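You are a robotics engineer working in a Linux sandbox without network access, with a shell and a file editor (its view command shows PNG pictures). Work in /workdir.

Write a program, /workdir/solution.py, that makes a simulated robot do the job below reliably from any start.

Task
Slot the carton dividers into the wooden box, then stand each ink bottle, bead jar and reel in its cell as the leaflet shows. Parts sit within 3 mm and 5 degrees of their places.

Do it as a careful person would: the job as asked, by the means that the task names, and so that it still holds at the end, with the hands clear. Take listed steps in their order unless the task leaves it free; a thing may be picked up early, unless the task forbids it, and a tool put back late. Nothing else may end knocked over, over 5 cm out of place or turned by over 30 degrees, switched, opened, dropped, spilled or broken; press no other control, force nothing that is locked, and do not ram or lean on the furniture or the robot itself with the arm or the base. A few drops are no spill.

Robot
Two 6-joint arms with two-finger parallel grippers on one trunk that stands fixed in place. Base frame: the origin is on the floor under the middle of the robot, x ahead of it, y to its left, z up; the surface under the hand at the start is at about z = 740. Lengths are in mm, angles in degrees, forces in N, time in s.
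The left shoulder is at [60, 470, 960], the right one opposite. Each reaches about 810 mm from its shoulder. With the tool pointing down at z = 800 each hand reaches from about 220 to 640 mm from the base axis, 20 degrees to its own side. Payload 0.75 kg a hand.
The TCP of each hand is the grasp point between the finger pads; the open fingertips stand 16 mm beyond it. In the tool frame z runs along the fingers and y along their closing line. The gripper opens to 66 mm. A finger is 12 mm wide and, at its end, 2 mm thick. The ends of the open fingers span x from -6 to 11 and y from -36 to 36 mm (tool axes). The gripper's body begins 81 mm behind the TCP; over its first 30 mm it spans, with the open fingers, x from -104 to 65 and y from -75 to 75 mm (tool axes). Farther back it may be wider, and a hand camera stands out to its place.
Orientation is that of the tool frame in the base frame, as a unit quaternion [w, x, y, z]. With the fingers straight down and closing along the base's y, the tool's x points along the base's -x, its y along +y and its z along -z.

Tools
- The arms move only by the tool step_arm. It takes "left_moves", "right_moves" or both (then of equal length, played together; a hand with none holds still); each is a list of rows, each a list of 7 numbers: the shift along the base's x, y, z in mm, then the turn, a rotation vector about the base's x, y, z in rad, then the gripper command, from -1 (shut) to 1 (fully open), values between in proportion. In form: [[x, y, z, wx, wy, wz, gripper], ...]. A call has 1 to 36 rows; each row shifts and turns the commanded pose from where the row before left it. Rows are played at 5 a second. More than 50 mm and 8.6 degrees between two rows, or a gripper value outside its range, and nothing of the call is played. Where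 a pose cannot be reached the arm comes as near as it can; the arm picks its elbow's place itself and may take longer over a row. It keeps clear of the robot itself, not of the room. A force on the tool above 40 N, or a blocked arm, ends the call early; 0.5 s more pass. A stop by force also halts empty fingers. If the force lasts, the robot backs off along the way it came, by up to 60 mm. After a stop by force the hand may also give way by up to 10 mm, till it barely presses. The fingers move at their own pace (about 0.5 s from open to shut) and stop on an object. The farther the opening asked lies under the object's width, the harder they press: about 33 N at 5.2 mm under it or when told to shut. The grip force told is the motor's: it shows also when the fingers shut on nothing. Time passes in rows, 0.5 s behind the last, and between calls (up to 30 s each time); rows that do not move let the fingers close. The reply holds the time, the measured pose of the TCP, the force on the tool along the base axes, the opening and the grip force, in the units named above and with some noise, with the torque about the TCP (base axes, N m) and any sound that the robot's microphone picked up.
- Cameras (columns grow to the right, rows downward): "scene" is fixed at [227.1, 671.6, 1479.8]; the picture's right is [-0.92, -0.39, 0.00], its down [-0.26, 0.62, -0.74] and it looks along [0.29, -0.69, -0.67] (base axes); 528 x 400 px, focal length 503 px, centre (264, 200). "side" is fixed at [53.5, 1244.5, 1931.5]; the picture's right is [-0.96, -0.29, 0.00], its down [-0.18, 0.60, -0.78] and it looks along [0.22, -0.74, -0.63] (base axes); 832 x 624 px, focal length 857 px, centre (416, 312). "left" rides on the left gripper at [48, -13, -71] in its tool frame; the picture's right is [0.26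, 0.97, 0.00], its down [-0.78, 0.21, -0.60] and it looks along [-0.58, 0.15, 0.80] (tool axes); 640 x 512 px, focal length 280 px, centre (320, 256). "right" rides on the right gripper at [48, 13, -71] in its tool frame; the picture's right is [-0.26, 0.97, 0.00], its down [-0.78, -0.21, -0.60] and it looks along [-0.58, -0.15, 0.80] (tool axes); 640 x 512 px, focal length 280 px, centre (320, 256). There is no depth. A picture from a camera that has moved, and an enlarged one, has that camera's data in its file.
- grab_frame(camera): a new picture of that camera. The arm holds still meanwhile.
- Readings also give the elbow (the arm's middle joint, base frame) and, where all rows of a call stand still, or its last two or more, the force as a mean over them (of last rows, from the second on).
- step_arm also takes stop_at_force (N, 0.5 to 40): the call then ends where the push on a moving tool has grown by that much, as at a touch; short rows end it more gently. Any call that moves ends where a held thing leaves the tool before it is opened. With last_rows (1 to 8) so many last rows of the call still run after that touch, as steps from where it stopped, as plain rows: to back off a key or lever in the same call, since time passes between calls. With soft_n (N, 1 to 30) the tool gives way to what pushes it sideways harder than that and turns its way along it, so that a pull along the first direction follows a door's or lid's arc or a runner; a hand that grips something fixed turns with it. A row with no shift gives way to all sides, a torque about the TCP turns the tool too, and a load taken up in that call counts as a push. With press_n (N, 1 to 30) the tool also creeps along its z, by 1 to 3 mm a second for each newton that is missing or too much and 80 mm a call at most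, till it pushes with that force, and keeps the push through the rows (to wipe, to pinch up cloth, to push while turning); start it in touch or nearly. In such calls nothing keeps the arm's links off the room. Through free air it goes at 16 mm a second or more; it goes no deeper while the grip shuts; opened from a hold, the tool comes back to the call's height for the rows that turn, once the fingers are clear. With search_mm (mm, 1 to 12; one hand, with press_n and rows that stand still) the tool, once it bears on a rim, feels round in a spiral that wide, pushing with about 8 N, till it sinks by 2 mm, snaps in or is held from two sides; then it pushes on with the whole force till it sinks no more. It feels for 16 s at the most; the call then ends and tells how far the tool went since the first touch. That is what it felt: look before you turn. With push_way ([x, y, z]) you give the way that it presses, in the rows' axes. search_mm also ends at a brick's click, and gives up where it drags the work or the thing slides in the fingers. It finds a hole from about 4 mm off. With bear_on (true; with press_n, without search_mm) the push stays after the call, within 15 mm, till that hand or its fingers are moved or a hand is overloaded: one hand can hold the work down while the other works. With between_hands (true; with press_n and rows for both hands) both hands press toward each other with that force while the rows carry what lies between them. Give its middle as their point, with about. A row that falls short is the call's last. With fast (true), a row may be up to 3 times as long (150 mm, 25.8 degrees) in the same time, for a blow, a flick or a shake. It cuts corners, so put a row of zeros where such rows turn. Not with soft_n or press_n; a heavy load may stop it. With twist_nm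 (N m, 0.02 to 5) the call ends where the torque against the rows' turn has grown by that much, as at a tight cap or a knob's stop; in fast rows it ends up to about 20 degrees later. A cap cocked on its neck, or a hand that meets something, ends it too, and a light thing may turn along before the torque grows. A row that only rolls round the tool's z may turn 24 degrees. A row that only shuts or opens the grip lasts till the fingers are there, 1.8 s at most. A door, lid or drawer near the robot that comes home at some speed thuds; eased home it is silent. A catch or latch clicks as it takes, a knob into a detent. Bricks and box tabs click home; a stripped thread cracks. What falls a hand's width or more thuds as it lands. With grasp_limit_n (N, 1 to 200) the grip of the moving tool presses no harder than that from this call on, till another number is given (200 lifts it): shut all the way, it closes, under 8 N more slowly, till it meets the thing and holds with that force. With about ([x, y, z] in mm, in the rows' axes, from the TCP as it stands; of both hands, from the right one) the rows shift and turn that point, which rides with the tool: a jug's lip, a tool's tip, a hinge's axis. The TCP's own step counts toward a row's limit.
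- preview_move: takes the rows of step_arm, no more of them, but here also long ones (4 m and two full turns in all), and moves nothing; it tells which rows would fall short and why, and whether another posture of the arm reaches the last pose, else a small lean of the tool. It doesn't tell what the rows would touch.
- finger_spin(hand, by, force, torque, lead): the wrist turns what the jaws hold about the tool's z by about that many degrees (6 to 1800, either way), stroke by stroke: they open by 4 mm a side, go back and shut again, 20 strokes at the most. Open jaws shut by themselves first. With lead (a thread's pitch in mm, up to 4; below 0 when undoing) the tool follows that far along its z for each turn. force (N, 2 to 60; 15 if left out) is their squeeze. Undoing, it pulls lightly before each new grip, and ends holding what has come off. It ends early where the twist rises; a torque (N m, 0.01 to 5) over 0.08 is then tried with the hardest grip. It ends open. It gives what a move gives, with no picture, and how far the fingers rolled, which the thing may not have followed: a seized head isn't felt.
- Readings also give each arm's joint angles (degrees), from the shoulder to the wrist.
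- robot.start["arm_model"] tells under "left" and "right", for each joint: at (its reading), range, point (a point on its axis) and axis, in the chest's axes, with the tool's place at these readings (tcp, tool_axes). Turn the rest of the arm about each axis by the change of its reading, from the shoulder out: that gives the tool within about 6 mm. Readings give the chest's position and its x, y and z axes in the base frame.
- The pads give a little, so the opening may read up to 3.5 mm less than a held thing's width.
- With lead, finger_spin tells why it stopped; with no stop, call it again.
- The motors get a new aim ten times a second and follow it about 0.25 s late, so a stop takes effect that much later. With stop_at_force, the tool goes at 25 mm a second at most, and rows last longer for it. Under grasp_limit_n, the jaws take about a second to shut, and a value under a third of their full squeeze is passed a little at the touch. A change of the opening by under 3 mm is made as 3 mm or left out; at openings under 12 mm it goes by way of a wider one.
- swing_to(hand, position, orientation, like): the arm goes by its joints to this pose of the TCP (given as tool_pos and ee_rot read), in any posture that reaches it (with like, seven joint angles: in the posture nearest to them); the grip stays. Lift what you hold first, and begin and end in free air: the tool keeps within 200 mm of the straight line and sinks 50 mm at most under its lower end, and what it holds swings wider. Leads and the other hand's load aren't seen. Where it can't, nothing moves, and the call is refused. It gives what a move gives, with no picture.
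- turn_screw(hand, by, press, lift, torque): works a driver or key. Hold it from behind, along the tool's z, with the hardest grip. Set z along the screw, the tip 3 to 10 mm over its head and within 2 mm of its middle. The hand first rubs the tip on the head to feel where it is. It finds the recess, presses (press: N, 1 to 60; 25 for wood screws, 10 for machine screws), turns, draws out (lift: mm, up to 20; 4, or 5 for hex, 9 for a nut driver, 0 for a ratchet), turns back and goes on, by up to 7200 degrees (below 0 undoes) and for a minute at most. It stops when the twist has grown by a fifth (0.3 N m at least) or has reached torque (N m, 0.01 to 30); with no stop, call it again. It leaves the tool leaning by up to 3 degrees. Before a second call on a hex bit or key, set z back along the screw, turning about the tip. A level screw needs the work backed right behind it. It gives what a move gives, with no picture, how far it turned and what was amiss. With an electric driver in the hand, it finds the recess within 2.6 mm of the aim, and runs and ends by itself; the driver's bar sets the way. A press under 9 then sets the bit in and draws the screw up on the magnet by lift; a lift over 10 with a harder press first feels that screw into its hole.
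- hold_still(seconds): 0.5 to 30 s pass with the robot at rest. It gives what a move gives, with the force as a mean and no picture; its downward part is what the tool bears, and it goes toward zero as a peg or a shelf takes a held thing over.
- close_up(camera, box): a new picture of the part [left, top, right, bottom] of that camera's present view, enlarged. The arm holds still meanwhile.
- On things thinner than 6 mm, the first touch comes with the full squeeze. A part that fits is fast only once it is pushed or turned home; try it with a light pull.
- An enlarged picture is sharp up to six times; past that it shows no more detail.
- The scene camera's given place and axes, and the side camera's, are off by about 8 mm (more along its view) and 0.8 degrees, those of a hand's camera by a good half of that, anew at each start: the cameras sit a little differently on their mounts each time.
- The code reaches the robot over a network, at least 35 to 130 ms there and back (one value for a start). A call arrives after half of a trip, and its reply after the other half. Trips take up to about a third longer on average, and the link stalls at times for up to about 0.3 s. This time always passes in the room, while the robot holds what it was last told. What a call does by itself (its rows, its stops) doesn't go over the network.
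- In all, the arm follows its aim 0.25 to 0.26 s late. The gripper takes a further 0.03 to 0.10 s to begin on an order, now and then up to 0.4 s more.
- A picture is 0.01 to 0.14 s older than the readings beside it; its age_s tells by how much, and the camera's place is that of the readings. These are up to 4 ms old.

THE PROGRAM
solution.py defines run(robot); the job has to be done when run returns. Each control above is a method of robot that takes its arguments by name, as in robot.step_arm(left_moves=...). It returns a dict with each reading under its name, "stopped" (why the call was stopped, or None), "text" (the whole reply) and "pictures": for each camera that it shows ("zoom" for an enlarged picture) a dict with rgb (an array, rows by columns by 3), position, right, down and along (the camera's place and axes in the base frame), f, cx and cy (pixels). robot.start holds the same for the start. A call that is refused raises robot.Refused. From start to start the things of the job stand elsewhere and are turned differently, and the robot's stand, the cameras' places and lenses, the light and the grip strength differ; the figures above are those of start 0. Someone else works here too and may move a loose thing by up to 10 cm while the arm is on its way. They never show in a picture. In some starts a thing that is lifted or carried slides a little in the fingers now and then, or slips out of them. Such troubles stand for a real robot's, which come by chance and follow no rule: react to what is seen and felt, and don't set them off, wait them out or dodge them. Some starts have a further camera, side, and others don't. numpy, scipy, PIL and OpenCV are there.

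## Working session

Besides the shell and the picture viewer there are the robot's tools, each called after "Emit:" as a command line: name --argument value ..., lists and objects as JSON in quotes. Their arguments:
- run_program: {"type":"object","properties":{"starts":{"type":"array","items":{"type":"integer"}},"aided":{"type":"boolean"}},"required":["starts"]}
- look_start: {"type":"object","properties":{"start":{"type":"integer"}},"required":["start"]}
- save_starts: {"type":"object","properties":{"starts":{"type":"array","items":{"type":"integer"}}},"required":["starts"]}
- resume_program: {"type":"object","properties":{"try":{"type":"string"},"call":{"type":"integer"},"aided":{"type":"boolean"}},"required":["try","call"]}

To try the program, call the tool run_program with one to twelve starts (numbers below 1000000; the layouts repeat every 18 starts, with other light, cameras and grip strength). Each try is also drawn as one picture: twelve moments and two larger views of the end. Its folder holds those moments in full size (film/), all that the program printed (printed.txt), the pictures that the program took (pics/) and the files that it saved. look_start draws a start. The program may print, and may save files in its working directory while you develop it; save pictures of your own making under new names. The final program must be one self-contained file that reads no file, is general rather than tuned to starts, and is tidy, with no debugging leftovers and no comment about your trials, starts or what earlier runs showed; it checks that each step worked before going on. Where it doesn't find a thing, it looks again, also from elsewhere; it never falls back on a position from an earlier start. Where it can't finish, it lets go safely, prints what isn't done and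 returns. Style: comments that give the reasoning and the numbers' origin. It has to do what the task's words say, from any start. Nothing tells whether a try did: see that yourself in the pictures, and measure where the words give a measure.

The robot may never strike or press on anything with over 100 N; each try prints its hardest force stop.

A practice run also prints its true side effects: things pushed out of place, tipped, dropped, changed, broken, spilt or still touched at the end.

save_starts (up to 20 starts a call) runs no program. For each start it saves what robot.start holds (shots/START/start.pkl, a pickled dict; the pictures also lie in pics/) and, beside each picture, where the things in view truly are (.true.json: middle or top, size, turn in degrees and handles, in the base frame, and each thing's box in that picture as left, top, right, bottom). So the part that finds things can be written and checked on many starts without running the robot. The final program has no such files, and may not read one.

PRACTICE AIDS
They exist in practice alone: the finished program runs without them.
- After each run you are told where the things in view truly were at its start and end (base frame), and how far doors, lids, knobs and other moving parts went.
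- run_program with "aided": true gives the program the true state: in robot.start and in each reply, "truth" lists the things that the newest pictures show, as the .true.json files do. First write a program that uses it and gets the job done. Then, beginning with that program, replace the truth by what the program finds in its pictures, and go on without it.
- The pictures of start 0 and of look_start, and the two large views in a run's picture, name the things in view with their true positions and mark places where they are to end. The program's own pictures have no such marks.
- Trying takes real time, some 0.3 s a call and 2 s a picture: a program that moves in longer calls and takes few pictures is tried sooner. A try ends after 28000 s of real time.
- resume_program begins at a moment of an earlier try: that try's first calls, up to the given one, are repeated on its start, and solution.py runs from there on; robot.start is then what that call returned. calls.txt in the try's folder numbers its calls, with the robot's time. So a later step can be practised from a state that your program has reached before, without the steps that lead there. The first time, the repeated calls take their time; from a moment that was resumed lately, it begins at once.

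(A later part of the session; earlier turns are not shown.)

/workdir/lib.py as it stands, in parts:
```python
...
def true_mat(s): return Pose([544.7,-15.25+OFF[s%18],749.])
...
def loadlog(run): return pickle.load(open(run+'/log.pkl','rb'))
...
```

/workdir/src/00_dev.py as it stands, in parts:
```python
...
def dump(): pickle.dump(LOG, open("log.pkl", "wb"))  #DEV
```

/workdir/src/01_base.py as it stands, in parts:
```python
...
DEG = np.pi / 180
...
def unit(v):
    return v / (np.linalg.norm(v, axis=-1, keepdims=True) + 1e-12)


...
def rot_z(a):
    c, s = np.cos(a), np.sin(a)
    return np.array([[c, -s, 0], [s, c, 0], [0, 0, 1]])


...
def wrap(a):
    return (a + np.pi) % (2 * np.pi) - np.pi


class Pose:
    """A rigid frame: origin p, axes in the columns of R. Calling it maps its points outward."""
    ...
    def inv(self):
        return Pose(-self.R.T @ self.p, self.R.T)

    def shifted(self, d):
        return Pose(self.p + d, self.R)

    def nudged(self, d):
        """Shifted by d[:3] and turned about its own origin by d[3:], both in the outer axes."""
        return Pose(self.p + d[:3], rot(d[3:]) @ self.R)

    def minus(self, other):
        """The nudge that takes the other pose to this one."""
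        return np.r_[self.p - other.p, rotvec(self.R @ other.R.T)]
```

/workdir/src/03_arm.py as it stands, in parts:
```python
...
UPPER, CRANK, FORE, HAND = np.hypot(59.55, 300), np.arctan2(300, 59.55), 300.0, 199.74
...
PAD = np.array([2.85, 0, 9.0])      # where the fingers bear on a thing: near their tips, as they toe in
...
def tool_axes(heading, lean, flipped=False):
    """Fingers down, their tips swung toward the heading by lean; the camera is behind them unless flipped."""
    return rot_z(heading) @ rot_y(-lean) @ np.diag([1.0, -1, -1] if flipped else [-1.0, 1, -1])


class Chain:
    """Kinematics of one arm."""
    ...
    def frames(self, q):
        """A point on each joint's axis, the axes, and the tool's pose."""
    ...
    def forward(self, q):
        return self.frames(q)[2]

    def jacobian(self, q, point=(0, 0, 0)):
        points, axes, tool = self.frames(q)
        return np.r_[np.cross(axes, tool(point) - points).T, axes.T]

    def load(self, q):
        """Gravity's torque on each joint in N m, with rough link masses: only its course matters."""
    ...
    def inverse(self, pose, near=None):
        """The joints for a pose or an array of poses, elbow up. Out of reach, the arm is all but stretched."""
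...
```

```bash
cd /workdir && ./py - <<'E'
from lib import *
np.set_printoptions(precision=1,suppress=True,linewidth=200)
run='runs/014_start46'; L=loadlog(run)
for l in L:
    if l['kind']=='play' and l['hand']=='left' and (911<l['t']<919 or 1171<l['t']<1184):
        T=Pose(l['p'],l['R']); print(l['t'],l['rows'],T(PAD),l['force'].round(),(l['q']/DEG)[1:5],'aim',(l['aim']/DEG)[1:5],'trim',l['trim'][1:3]/DEG)
r=[l for l in L if l['kind']=='play' and l['hand']=='right' and l['t']<930][-1]; print(r['p'])
for run in sorted(glob.glob('runs/014_*')):
    for h in ('left','right'):
        P=[l for l in loadlog(run) if l['kind']=='play' and l['hand']==h and 60<l['t']<900 and l['q'][1]>45*DEG]
        o=np.array([l['q']-l['aim'] for l in P])/DEG
        print(run[-2:],h[0],np.percentile(o[:,1],[0,3,97,100]),np.percentile(o[:,2],[0,3,97,100]),end=' | ')
    print()
E
```

```text
912.4 15 [655.1  22.2 840. ] [-12.   8.   1.] [ 64.4  32.6 -13.3  37.6] aim [ 64.5  30.4 -13.2  37.5] trim [-0.2  0.3]
914.4 4 [660.7  21.8 846.4] [-22.  14.   5.] [ 66.1  28.7 -12.9  38.7] aim [ 67.1  27.8 -13.2  37.9] trim [-0.5  0.8]
915.2 1 [655.7  25.1 816.4] [10. -6. -1.] [ 67.1  31.6 -13.2  36.5] aim [ 65.8  31.2 -12.7  36. ] trim [-1.   0.4]
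916.0 1 [661.5  25.8 836.4] [-15.  11.   3.] [ 66.4  29.8 -11.3  37.8] aim [ 66.5  28.4 -11.6  37.4] trim [-0.7  0.4]
916.8 1 [658.7  24.8 827.7] [-2.  1.  2.] [ 66.8  30.5 -12.4  37.3] aim [ 67.3  28.8 -12.4  37.5] trim [-0.9  0.4]
918.5 5 [664.   21.9 837.7] [-5.  3. -1.] [ 66.5  30.1 -13.6  35.7] aim [ 69.8  28.3 -14.   34.7] trim [-1.1  0.6]
1172.0 6 [660.2  23.4 833.2] [14. -8. -3.] [ 65.8  33.  -24.3  35.2] aim [ 63.7  31.8 -24.1  35.7] trim [-0.6  0.4]
1173.6 3 [657.   25.2 819.9] [10. -5. -0.] [ 66.1  34.4 -24.3  34.2] aim [ 64.7  33.4 -24.3  34.5] trim [-0.2  0.3]
1174.4 1 [659.5  23.7 833.3] [-10.   7.   1.] [ 65.6  33.1 -24.   35.2] aim [ 64.9  31.6 -23.5  35.1] trim [-0.1  0.6]
1175.3 1 [659.1  25.4 825.8] [ 1. -0.  0.] [ 65.9  33.8 -23.6  34.5] aim [ 64.6  33.4 -24.1  34.2] trim [-0.3  0.6]
1176.9 5 [663.8  20.5 819. ] [-25.  15.   9.] [ 67.3  33.5 -25.9  31.3] aim [ 68.7  32.3 -26.1  31.2] trim [-0.2  0.4]
1178.0 2 [664.9  22.5 823.5] [-22.  13.  12.] [ 67.3  32.5 -24.5  32.7] aim [ 69.4  32.6 -25.4  32. ] trim [-0.7  0.3]
1179.0 2 [655.8  25.4 784.7] [ 1. -1.  2.] [ 68.2  37.9 -28.7  27.8] aim [ 67.5  38.2 -29.1  27.4] trim [-1.5  0. ]
1179.8 1 [657.7  25.1 791.5] [-16.  10.   6.] [ 67.9  37.3 -27.8  28.4] aim [ 68.1  35.8 -27.4  28.2] trim [-1.2 -0.2]
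1180.7 1 [659.2  25.8 788.1] [ 4. -1.  1.] [ 68.2  37.6 -27.7  27.3] aim [ 67.9  36.6 -28.   27.5] trim [-1.3  0.2]
1181.5 1 [658.2  26.4 790.6] [-14.   9.   4.] [ 67.9  37.3 -27.1  28.4] aim [ 68.1  35.4 -27.   28.6] trim [-1.2  0.3]
1182.9 4 [659.2  25.7 793.4] [-9.  5.  5.] [ 68.   36.8 -26.9  28.6] aim [ 67.9  36.2 -27.   28.6] trim [-1.3  0.6]
[ 371.9 -357.7  983.5]
39 l [0.1 0.1 2.3 2.7] [-0.6  0.1  1.6  1.8] | 39 r [-0.1  0.   2.1  2.6] [0.  0.1 2.  2.4] | 
40 l [-0.7 -0.3  1.7  2.5] [-0.2  0.2  2.7  3.5] | 40 r [0.1 0.7 3.1 3.7] [-2.2 -1.7  0.9  2.1] | 
42 l [0.2 0.3 2.4 2.7] [-1.8 -0.5  1.4  1.7] | 42 r [0.2 0.4 2.5 2.7] [-0.8 -0.2  1.4  1.7] | 
46 l [-0.2  0.   2.2  2.6] [-0.6 -0.2  1.7  2.7] | 46 r [-0.2  0.1  2.3  2.7] [-0.3  0.1  1.8  2.8] | 
49 l [-0.   0.1  3.1  3.8] [-1.3 -0.8  1.5  2.5] | 49 r [-0.4 -0.1  2.2  2.8] [-0.4  0.   2.3  3.1] | 
50 l [-0.1  0.   2.3  2.6] [-0.2  0.1  2.   2.7] | 50 r [0.1 0.2 2.3 2.5] [-0.2  0.1  1.7  1.8] | 
54 l [-0.2  0.1  2.1  2.1] [-0.4  0.2  2.1  2.9] | 54 r [-0.1  0.2  2.1  2.6] [-0.7 -0.   2.   2.8] | 
55 l [-0.2  0.2  2.3  2.7] [-0.7 -0.3  1.6  2.4] | 55 r [0.3 0.4 2.6 2.8] [-0.7 -0.4  1.3  1.5] | 
```

View /workdir/runs/014_start46/film/10_1079s.png

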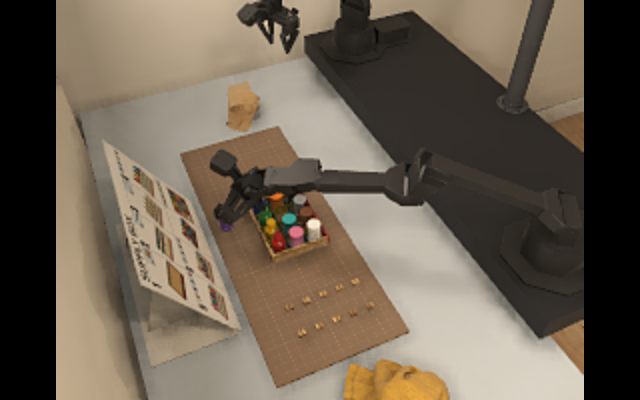

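```bash
cd /workdir && ./py - <<'E'
from lib import *
np.set_printoptions(precision=1,suppress=True,linewidth=200)
run='runs/014_start46'; L=loadlog(run); m=Pose(*[l for l in L if l['kind']=='view'][0]['mat']); W=true_mat(46)@m.inv(); C=Chain([60,470,960])
V=[l for l in L if l['kind']=='view' and l['hand']=='left' and l.get('by')=='grid']
for l in V[::9]+[l for l in V if 910<l['t']<1200][::2]:
    T=W@Pose(*l['cam'])@Pose(*l['mount']).inv(); R=C.forward(l['q']); w=T(-Z*HAND)-R(-Z*HAND)
    print(round(l['t']),(l['q']/DEG),'true-read',wrap(C.inverse(T)-l['q'])/DEG,'dp',T.p-R.p,'wrist radial',(w@unit(R(-Z*HAND)-C.shoulder)).round(1),'F',l['force'][0].round(),'moved',l['moved'][:3])
E
```

```text
17 [-19.1  15.3  83.7  -0.1  85.3  -0.8] true-read [-1.3  1.8 -2.4  3.8  3.3 -4.7] dp [ 1.2  3.7 -0.1] wrist radial 7.3 F -6.0 moved [ -3.7 -12.2   0.4]
97 [-26.8  49.1  63.2 -35.8  54.1  81.8] true-read [-0.9  2.4 -4.   4.8  4.2 -5.8] dp [ -4.7  -0.5 -10.3] wrist radial 8.9 F 2.0 moved [ 0.2  1.  -0.4]
152 [-33.1  48.3  71.7 -38.8  44.8 -98.1] true-read [-1.   1.9 -3.4  5.5  3.7 -6.2] dp [-5.4 -0.8 -9.7] wrist radial 8.6 F -8.0 moved [ 0.1  0.2 -0.4]
199 [-47.1  57.6  49.3  12.5  58.3 129.5] true-read [-0.6  3.2 -5.5  3.8  5.4 -3.4] dp [ 4.6  4.6 -3.9] wrist radial 8.8 F -8.0 moved [-0.1 -0.   0.2]
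247 [-41.7  53.4  55.9   4.   60.1 138.9] true-read [-0.7  2.9 -4.9  4.   5.1 -4.1] dp [ 3.5  4.6 -4.4] wrist radial 9.3 F -8.0 moved [ 0.3 -0.   0.1]
300 [-37.8  48.7  68.    3.2  52.9 142.1] true-read [-0.7  2.4 -4.   4.1  4.8 -4.2] dp [ 3.1  4.2 -3.8] wrist radial 9.7 F -10.0 moved [ 0.1 -0.1  0.2]
398 [-38.3   5.4 104.1  -6.1  32.2   7.6] true-read [-0.9  1.9 -1.8  4.   2.8 -4.3] dp [ 0.4 -1.1 -9.9] wrist radial 6.7 F -5.0 moved [-0.3 -0.5 -1.5]
634 [ -64.2   55.2   50.2  -25.4   35.2 -142.1] true-read [-0.5  2.8 -4.3  5.1  5.  -5.5] dp [ -2.1   2.6 -16.1] wrist radial 7.1 F -5.0 moved [-0.5  1.2 -2.5]
702 [-46.7  52.6  58.    9.1  44.8 153.9] true-read [-0.7  2.7 -4.4  3.9  4.9 -3.7] dp [ 3.1  2.9 -6.6] wrist radial 8.8 F 1.0 moved [ 0.3  0.4 -0.5]
912 [-34.4  64.4  32.6 -13.3  37.6  17.4] true-read [-0.9  4.9 -9.   5.1  7.  -5.7] dp [ -2.2  -2.3 -12.5] wrist radial 6.9 F -12.0 moved [-0.6  1.4  1.5]
1018 [-32.5  65.6  34.9 -23.7  35.3  31.5] true-read [-0.9  4.4 -8.1  6.2  6.4 -7. ] dp [ -3.6  -3.4 -13.4] wrist radial 7.2 F -0.0 moved [-0.6 -0.6 -0.6]
1128 [-32.5  66.6  33.6 -23.9  35.7  31.5] true-read [-0.9  4.5 -8.4  6.2  6.4 -7.1] dp [ -3.6  -3.4 -13.1] wrist radial 6.9 F 9.0 moved [-0.7 -0.6 -0.4]
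1210 [ -45.1   28.   116.4   73.7   38.1 -123. ] true-read [-0.4  1.4 -1.8  3.6  2.9 -3.1] dp [11.6 -2.7  5.6] wrist radial 7.4 F 1.0 moved [-0.   2.9 -1.1]
912 [-34.4  64.4  32.6 -13.3  37.6  17.4] true-read [-0.9  4.9 -9.   5.1  7.  -5.7] dp [ -2.2  -2.3 -12.5] wrist radial 6.9 F -12.0 moved [-0.6  1.4  1.5]
932 [-32.6  67.4  34.  -25.4  31.5  34.2] true-read [-0.8  4.5 -8.6  6.9  6.6 -7.7] dp [ -3.3  -3.9 -12.9] wrist radial 7.2 F -24.0 moved [0.7 0.4 0.7]
955 [-32.6  67.4  33.5 -25.1  31.5  32.9] true-read [-0.8  4.5 -8.5  6.9  6.5 -7.6] dp [ -3.3  -3.7 -13.1] wrist radial 7.0 F -26.0 moved [0.6 0.9 0.6]
979 [-32.6  67.5  33.4 -25.8  31.6  34.3] true-read [-0.8  4.5 -8.4  6.8  6.3 -7.6] dp [ -3.1  -3.8 -12.6] wrist radial 6.9 F -16.0 moved [0.9 0.6 0.9]
1003 [-32.5  67.4  33.7 -25.4  31.8  33.5] true-read [-0.8  4.6 -8.6  6.9  6.6 -7.7] dp [ -3.2  -3.7 -13. ] wrist radial 7.1 F -28.0 moved [0.6 0.8 0.5]
1021 [-32.5  67.2  32.9 -25.4  31.5  33.9] true-read [-0.8  4.8 -9.   7.   6.7 -7.8] dp [ -3.1  -4.  -13.3] wrist radial 7.0 F -26.0 moved [0.5 0.6 0.4]
1056 [-32.9  64.2  35.4 -22.8  34.9  30.4] true-read [-0.9  4.5 -8.2  6.1  6.4 -6.9] dp [ -2.9  -3.9 -13.3] wrist radial 7.5 F -12.0 moved [0.2 1.1 1.2]
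1079 [-32.5  66.2  34.2 -24.5  35.1  32. ] true-read [-0.9  4.5 -8.4  6.3  6.5 -7.2] dp [ -3.3  -3.4 -13.3] wrist radial 7.2 F -12.0 moved [-0.2 -0.6 -0.3]
1103 [-32.6  66.5  33.7 -23.8  35.8  31.4] true-read [-0.9  4.4 -8.1  6.2  6.3 -7. ] dp [ -3.7  -3.1 -13.4] wrist radial 6.8 F 15.0 moved [-0.8 -0.5 -0.5]
1128 [-32.5  66.6  33.6 -23.9  35.7  31.5] true-read [-0.9  4.5 -8.4  6.2  6.4 -7.1] dp [ -3.6  -3.4 -13.1] wrist radial 6.9 F 9.0 moved [-0.7 -0.6 -0.4]
1151 [-32.7  66.5  33.1 -23.3  35.2  31.1] true-read [-0.9  4.7 -8.8  6.3  6.7 -7.1] dp [ -3.2  -3.2 -13.2] wrist radial 7.0 F -12.0 moved [ 0.1 -0.6 -0.5]
1172 [-32.6  65.8  33.  -24.3  35.2  32.3] true-read [-0.9  4.7 -8.6  6.4  6.5 -7.2] dp [ -3.5  -3.6 -13.6] wrist radial 6.8 F 14.0 moved [-0.9 -0.2 -1.3]
1191 [ -45.4   18.5  115.4   63.1   42.4 -107.7] true-read [-0.6  1.6 -1.7  3.8  2.9 -3.6] dp [10.  -1.5  5.3] wrist radial 7.1 F 1.0 moved [-0.7  2.9 -2.5]
```

```bash
cd /workdir; cat > exp/t13.py <<'E'
from lib import *
np.set_printoptions(precision=1,suppress=True,linewidth=200)
def data(run,h):
    L=loadlog(run); m=Pose(*[l for l in L if l['kind']=='view'][0]['mat']); W=true_mat(int(run.split('start')[-1]))@m.inv(); C=Chain([60,470 if h=='left' else -470,960])
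    D=[]
    for l in L:
        if l['kind']=='view' and l['hand']==h and l.get('by')=='grid' and not l['held']:
            T=W@Pose(*l['cam'])@Pose(*l['mount']).inv(); D.append((l['q'],T,C.forward(l['q'])))
    return C,D
def cols(C,q,R,kind):
    J=C.jacobian(q); Z3=np.zeros((3,3)); pts=C.frames(q)[0]; out=[]
    for k in kind:
        if k=='j': out.append(J)
        if k=='l': out.append((J*C.load(q))[:,1:])
        if k=='b': out.append(np.r_[np.eye(3),Z3])
        if k=='B': out.append(np.r_[Z3,np.eye(3)])
        if k=='t': out.append(np.r_[R.R,Z3])
        if k=='T': out.append(np.r_[Z3,R.R])
        if k=='k': out.append(np.r_[np.c_[unit(pts[2]-pts[1]),unit(pts[3]-pts[2])],np.zeros((3,2))])
        if k=='p': out.append(J*np.array([1,1,1,0,0,0])[:,None])
        if k=='s': out.append(J*np.sin(q)); out.append(J*np.cos(q))
    return np.concatenate(out,1)
w=np.array([1,1,1,200,200,200.])
if __name__=='__main__':
  for run in ('runs/014_start46','runs/014_start49','runs/014_start54','runs/014_start42'):
    for h in ('left','right'):
        C,D=data(run,h); y=np.concatenate([T.minus(R)*w for q,T,R in D]); o=[]
        for kind in ('jl','jlb','jlk','jlt','jltT','tT','bB','bBtT','bBtTl','jlp','jls','jlbtT','jlktT','jlbktT'):
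            A=np.concatenate([cols(C,q,R,kind)*w[:,None] for q,T,R in D]); x=np.linalg.lstsq(A,y,rcond=None)[0]; o.append('%s %.2f'%(kind,np.abs(A@x-y).mean()))
            if kind=='jlbktT': ex=x[11:19]
        print(run[-2:],h[0],len(D),*o,ex)
E
./py exp/t13.py
```

```text
46 l 71 jl 1.55 jlb 0.74 jlk 0.99 jlt 1.45 jltT 1.42 tT 5.21 bB 3.59 bBtT 2.74 bBtTl 2.11 jlp 1.10 jls 1.29 jlbtT 0.73 jlktT 0.99 jlbktT 0.71 [ 6.4 -6.2  4.  -1.8  1.2  0.2  0.2 -0.1]
46 r 43 jl 0.31 jlb 0.23 jlk 0.28 jlt 0.21 jltT 0.18 tT 0.97 bB 0.86 bBtT 0.59 bBtTl 0.46 jlp 0.30 jls 0.28 jlbtT 0.13 jlktT 0.16 jlbktT 0.13 [ 1.5  0.2 -0.3 -0.3  0.3  0.6  0.1  0.5]
49 l 40 jl 1.00 jlb 0.31 jlk 0.65 jlt 0.99 jltT 0.97 tT 3.56 bB 2.27 bBtT 2.06 bBtTl 1.68 jlp 0.82 jls 0.81 jlbtT 0.19 jlktT 0.57 jlbktT 0.17 [-7.4  2.6  0.1 -0.5 -0.3  0.7 -0.1 -0.1]
49 r 65 jl 0.47 jlb 0.30 jlk 0.41 jlt 0.38 jltT 0.35 tT 2.09 bB 1.28 bBtT 0.88 bBtTl 0.68 jlp 0.40 jls 0.44 jlbtT 0.14 jlktT 0.30 jlbktT 0.14 [ 3.4 -0.7 -0.   0.   0.1  0.7  0.   0.3]
54 l 42 jl 0.89 jlb 0.32 jlk 0.69 jlt 0.87 jltT 0.87 tT 3.25 bB 1.93 bBtT 1.70 bBtTl 1.07 jlp 0.67 jls 0.77 jlbtT 0.16 jlktT 0.61 jlbktT 0.16 [-8.5 -1.  -0.3  0.2 -0.3  0.8  0.  -0.3]
54 r 58 jl 1.18 jlb 0.37 jlk 1.06 jlt 1.12 jltT 1.06 tT 5.36 bB 2.65 bBtT 2.26 bBtTl 1.64 jlp 0.79 jls 1.12 jlbtT 0.22 jlktT 0.92 jlbktT 0.22 [10.8 -3.5  1.4 -0.1  0.3  0.8  0.1 -0.7]
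42 l 41 jl 0.40 jlb 0.29 jlk 0.38 jlt 0.35 jltT 0.33 tT 2.88 bB 1.87 bBtT 1.42 bBtTl 1.40 jlp 0.36 jls 0.37 jlbtT 0.18 jlktT 0.30 jlbktT 0.18 [-0.7 -2.7 -0.3  0.   0.4  0.8 -0.1  0.1]
42 r 61 jl 0.95 jlb 0.32 jlk 0.73 jlt 0.88 jltT 0.86 tT 3.48 bB 2.27 bBtT 1.68 bBtTl 1.10 jlp 0.67 jls 0.80 jlbtT 0.17 jlktT 0.62 jlbktT 0.17 [ 8.  -0.8  0.1  0.  -0.3  0.7  0.1  0.2]
```

```bash
cd /workdir && ./py - <<'E'
from lib import *
np.set_printoptions(precision=1,suppress=True,linewidth=200)
for s in range(0,8):
    st=pickle.load(open(f'shots/{s}/start.pkl','rb')); o=[]
    for h,sg in (('left',-1),('right',1)):
        C=Chain(np.add(st['chest position'],st['arm_model'][h]['point'][1])); j=np.radians(st[h+'_joint angles']); q=np.array([sg*j[0],j[1],j[3],sg*j[4],j[5],sg*j[6]])
        P,_,T=C.frames(q); o+=[h,T.p-st[h+'_tool_pos'],P[2]-st[h+'_elbow']]
    print(s,*o)
print(st['arm_model']['left'], st['left_joint angles'], st['left_tool_pos'], st['left_elbow'])
E
```

```text
0 left [ 0.1 -0.3  0.3] [-0.2 -0.4  0.4] right [0.2 0.  0.3] [ 0.2 -0.5 -0.5]
1 left [-0.2 -0.1  0.1] [-0.1  0.   0.1] right [-0.2  0.4 -0.2] [ 0.1 -0.4 -0. ]
2 left [-0.1 -0.1  0.3] [ 0.   0.2 -0.2] right [-0.   0.1  0.2] [ 0.5  0.  -0.3]
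3 left [-0.2 -0.3  0.4] [0.2 0.1 0.6] right [ 0.2 -0.4  0.2] [-0.4 -0.5  0.1]
4 left [-0.1 -0.4  0.1] [ 0.4 -0.  -0.1] right [-0.  -0.1  0.1] [ 0.3 -0.3  0.5]
5 left [-0.1 -0.3  0.4] [0.2 0.1 0.8] right [-0.2 -0.2 -0.2] [ 0.4 -0.6  0.5]
6 left [-0.3 -0.3  0.2] [ 0.2 -0.4 -0.2] right [-0.4  0.1  0. ] [ 0.2  0.5 -0.4]
7 left [ 0.   0.2 -0.2] [ 0.2 -0.4  0.3] right [-0.   0.   0.1] [-0.4 -0.5 -0.5]
{'at': [51.32, 14.21, 0.0, 77.26, 0.01, 89.7, 51.28], 'range': [[-175.0, 175.0], [-104.0, 70.0], [0.0, 0.0], [2.0, 178.0], [-175.0, 175.0], [-105.0, 126.0], [-175.0, 175.0]], 'point': [[60.0, 470.0, -48.0], [60.0, 470.0, 0.0], [60.0, 470.0, 0.0], [142.1, 367.5, 276.2], [267.0, 211.4, 271.1], [329.5, 133.3, 268.5], [328.2, 135.0, 163.8]], 'axis': [[0.0, 0.0, -1.0], [0.7807, 0.6249, 0.0], [0.0, 0.0, 0.0], [0.7807, 0.6249, 0.0], [-0.6247, 0.7804, 0.0257], [0.7807, 0.6249, -0.0001], [0.0128, -0.0158, 0.9998]], 'slides': [False, False, False, False, False, False, False], 'tcp': [327.0, 136.5, 68.8], 'tool_axes': [[-0.9999, -0.0001, 0.012], [0.0001, 0.9999, 0.0158], [-0.012, 0.0158, -0.9998]]} [51.3, 14.2, 0.0, 77.3, 0.0, 89.7, 51.3] [327.0, 136.5, 1028.9] [141.9, 367.9, 1235.9]
```

```bash
cd /workdir && cat > /tmp/t.py <<'E'
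import sys; sys.path.insert(0,'exp')
from t13 import *
M=[]
for run in sorted(glob.glob('runs/014_*'))+['runs/011_start2','runs/011_start16']:
    for h in ('left','right'):
        C,D=data(run,h)
        def model(x,R,C=C):
            q=C.inverse(R.shifted(x[11:14])); q=q+x[:6]+np.r_[0,x[6:11]]*C.load(q); return C.forward(q)@Pose().nudged(x[14:20])
        def model0(x,R,C=C):
            q=C.inverse(R); q=q+x[:6]+np.r_[0,x[6:11]]*C.load(q); return (C.forward(q)@Pose().nudged(x[14:20])).shifted(x[11:14])
        sc=np.r_[[.03]*6,.001,.003,.01,.01,.03,10,10,10,1,1,1,.01,.01,.01]; res=[]
        for mod in (model0,model):
            f=lambda x:np.concatenate([T.minus(mod(x*sc,R))*w for q,T,R in D[::2]]+[x*.3])
            r=least_squares(f,np.zeros(20),loss='soft_l1',f_scale=.5); res.append(np.abs(r.fun[:-20]).mean())
        x=r.x*sc; q0=[l for l in loadlog(run) if l['kind'] in('swing','play') and l['hand']==h][0]['q']; R0=C.forward(q0)
        print(run[-2:],h[0],'%.2f %.2f'%tuple(res),'bias',x[:6]/DEG,'shift',x[11:14],'dp at start',model(x,R0).p-R0.p)
        M.append((h,x))
pickle.dump(M,open('/tmp/M.pkl','wb'))
E
./py /tmp/t.py
```

```text
39 l 0.16 0.16 bias [ 0.2  0.1 -0.2 -0.6 -1.   0.2] shift [-3.8  0.9  0.1] dp at start [-2.5 -2.5 -0.5]
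39 r 0.37 0.37 bias [ 0.2  0.5 -0.5 -1.  -0.9 -3.5] shift [-4.6  0.9  0.7] dp at start [-1.   3.2 -1.4]
40 l 0.12 0.12 bias [ 0.4 -0.  -0.  -1.3  0.7  2. ] shift [ 2.1  0.7 -0.3] dp at start [-1.1  1.8  0.3]
40 r 0.13 0.13 bias [ 0.1 -0.2  0.3 -0.2  0.3 -0.5] shift [ 1.4 -0.3  0.2] dp at start [-0.6 -1.4 -0. ]
42 l 0.17 0.18 bias [-0.7  0.4 -0.7  2.7  0.5  2.9] shift [-0.4 -2.8 -0.2] dp at start [ 2.7 -1.3 -0.6]
42 r 0.16 0.16 bias [-0.4 -0.  -0.   1.   2.1 -2.7] shift [ 7.7 -0.6  0.1] dp at start [ 0.9 -5.8 -0.4]
46 l 0.64 0.52 bias [-0.7  0.7 -0.9  4.   2.6 -3.9] shift [ 6.1 -5.6  0.7] dp at start [ 5.7  5.9 -1.1]
46 r 0.12 0.12 bias [ 0.2  0.  -0.1 -0.5  0.8  1. ] shift [ 1.5  0.2 -0.3] dp at start [-0.1 -1.5 -0.5]
49 l 0.18 0.18 bias [ 0.7 -0.1  0.1 -2.6 -2.3  1.4] shift [-7.6  3.2 -0.1] dp at start [-5.  -5.2  0.1]
49 r 0.13 0.13 bias [-0.1 -0.  -0.1  0.4  1.2  1.2] shift [ 3.5 -0.5 -0.1] dp at start [ 0.3 -3.6  0.3]
50 l 0.20 0.19 bias [-0.6  0.1 -0.3  1.8  1.6  0.9] shift [ 6.  -0.5  0.7] dp at start [ 2.8  5.4 -1. ]
50 r 0.33 0.34 bias [-0.4 -0.   0.   1.9  0.4 -6.8] shift [ 1.4 -2.2 -0.1] dp at start [-2.7 -1.8  0.8]
54 l 0.14 0.14 bias [-0.6  0.4 -0.8  1.9 -1.7  2.4] shift [-8.7 -1.2 -0.3] dp at start [-3.  -6.6 -0.2]
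54 r 0.21 0.18 bias [-1.  -0.2  0.6  3.2  2.2  2.9] shift [10.6 -3.3  1.5] dp at start [-0.  -8.6  0.3]
55 l 0.12 0.12 bias [-0.4 -0.   0.   1.2 -0.8 -0.7] shift [-2.3 -0.6  0.3] dp at start [-0.4 -1.3  0.1]
55 r 0.18 0.18 bias [-1.1  0.1  0.1  3.8  0.7  0.9] shift [ 3.4 -4.2  1.5] dp at start [-2.9 -3.6 -0.1]
t2 l 0.22 0.22 bias [-0.8  0.4 -1.1  3.3 -0.2  2.8] shift [-4.  -3.4 -0.4] dp at start [ 1.3 -0.1  0.5]
t2 r 0.22 0.22 bias [-0.1 -0.2  0.3  0.6  0.7 -1. ] shift [ 2.7 -0.9  0.2] dp at start [-0.6 -2.1  0.8]
16 l 0.15 0.15 bias [ 0.3  0.1 -0.4 -0.6  0.7 -0.2] shift [ 0.8 -0.3 -0.3] dp at start [-1.1  1.  -0.4]
16 r 0.17 0.17 bias [-0.1  0.3 -0.4  0.   3.2 -1.9] shift [10.1 -0.7  0.9] dp at start [-0.9 -4.2 -1.3]
```

```bash
cd /workdir && ./py - <<'E'
from lib import *
np.set_printoptions(precision=1,suppress=True,linewidth=200)
M=pickle.load(open('/tmp/M.pkl','rb'))
def dp(r,z,hd=0):
    o=[]
    for h,x in M:
        sg=1 if h=='left' else -1; C=Chain([60,470*sg,960]); R=Pose(C.shoulder+rot_z(-sg*hd*DEG)@[r,0,z],tool_axes(-sg*hd*DEG,0))
        q=C.inverse(R.shifted(x[11:14])); q=q+x[:6]+np.r_[0,x[6:11]]*C.load(q); o.append(C.forward(q).p-R.p)
    return np.array(o)
for z in (-200,-100,0,100):
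    print(z,[(r,*np.sqrt((dp(r,z)**2).mean(0))[:2].round(1).tolist()) for r in (200,250,300,350,400,450)])
print(dp(300,-50).T)
E
```

```text
-200 [(200, 1.2, 1.8), (250, 1.1, 1.7), (300, 0.9, 1.5), (350, 0.8, 1.4), (400, 0.7, 1.3), (450, 0.7, 1.2)]
-100 [(200, 0.7, 1.3), (250, 0.7, 0.9), (300, 0.7, 0.7), (350, 0.7, 0.6), (400, 0.6, 0.6), (450, 0.6, 0.6)]
0 [(200, 0.5, 2.8), (250, 0.5, 2.2), (300, 0.5, 1.8), (350, 0.5, 1.4), (400, 0.5, 1.1), (450, 0.5, 0.9)]
100 [(200, 0.4, 3.1), (250, 0.4, 2.6), (300, 0.4, 2.2), (350, 0.4, 1.7), (400, 0.4, 1.3), (450, 0.5, 0.9)]
[[ 0.  -0.2 -0.1 -0.4  0.9 -0.5 -1.4 -0.3  0.4 -0.1 -0.4  0.7  0.6 -0.8 -0.  -0.4  1.3 -0.1 -0.3 -0.7]
 [ 0.2 -1.  -1.1 -0.3  1.5  0.6  2.9 -0.4 -0.8  0.3  1.9  1.3  1.2  1.8  0.9  1.6  1.8  0.3 -0.8 -1.3]
 [-0.2 -0.2 -0.1  0.2  0.4 -0.1 -0.7  0.2  0.4  0.5 -0.2  0.8  0.6  0.1  0.1  0.2  1.   0.8  0.   0.3]]
```

```bash
cd /workdir; ls; wc -l src/*
```

```text
build.py
dev.py
ed.py
exp
keep
lib.py
mont.py
pics
pr.sh
py
runs
shots
solution.py
src
start0
survey.py
    32 src/00_dev.py
   103 src/01_base.py
   286 src/02_view.py
   353 src/03_arm.py
   249 src/04_things.py
   222 src/05_find.py
   256 src/06_plan.py
   270 src/07_hands.py
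   164 src/08_job.py
   195 src/09_job.py
    62 src/kin0.py
  2192 total
```

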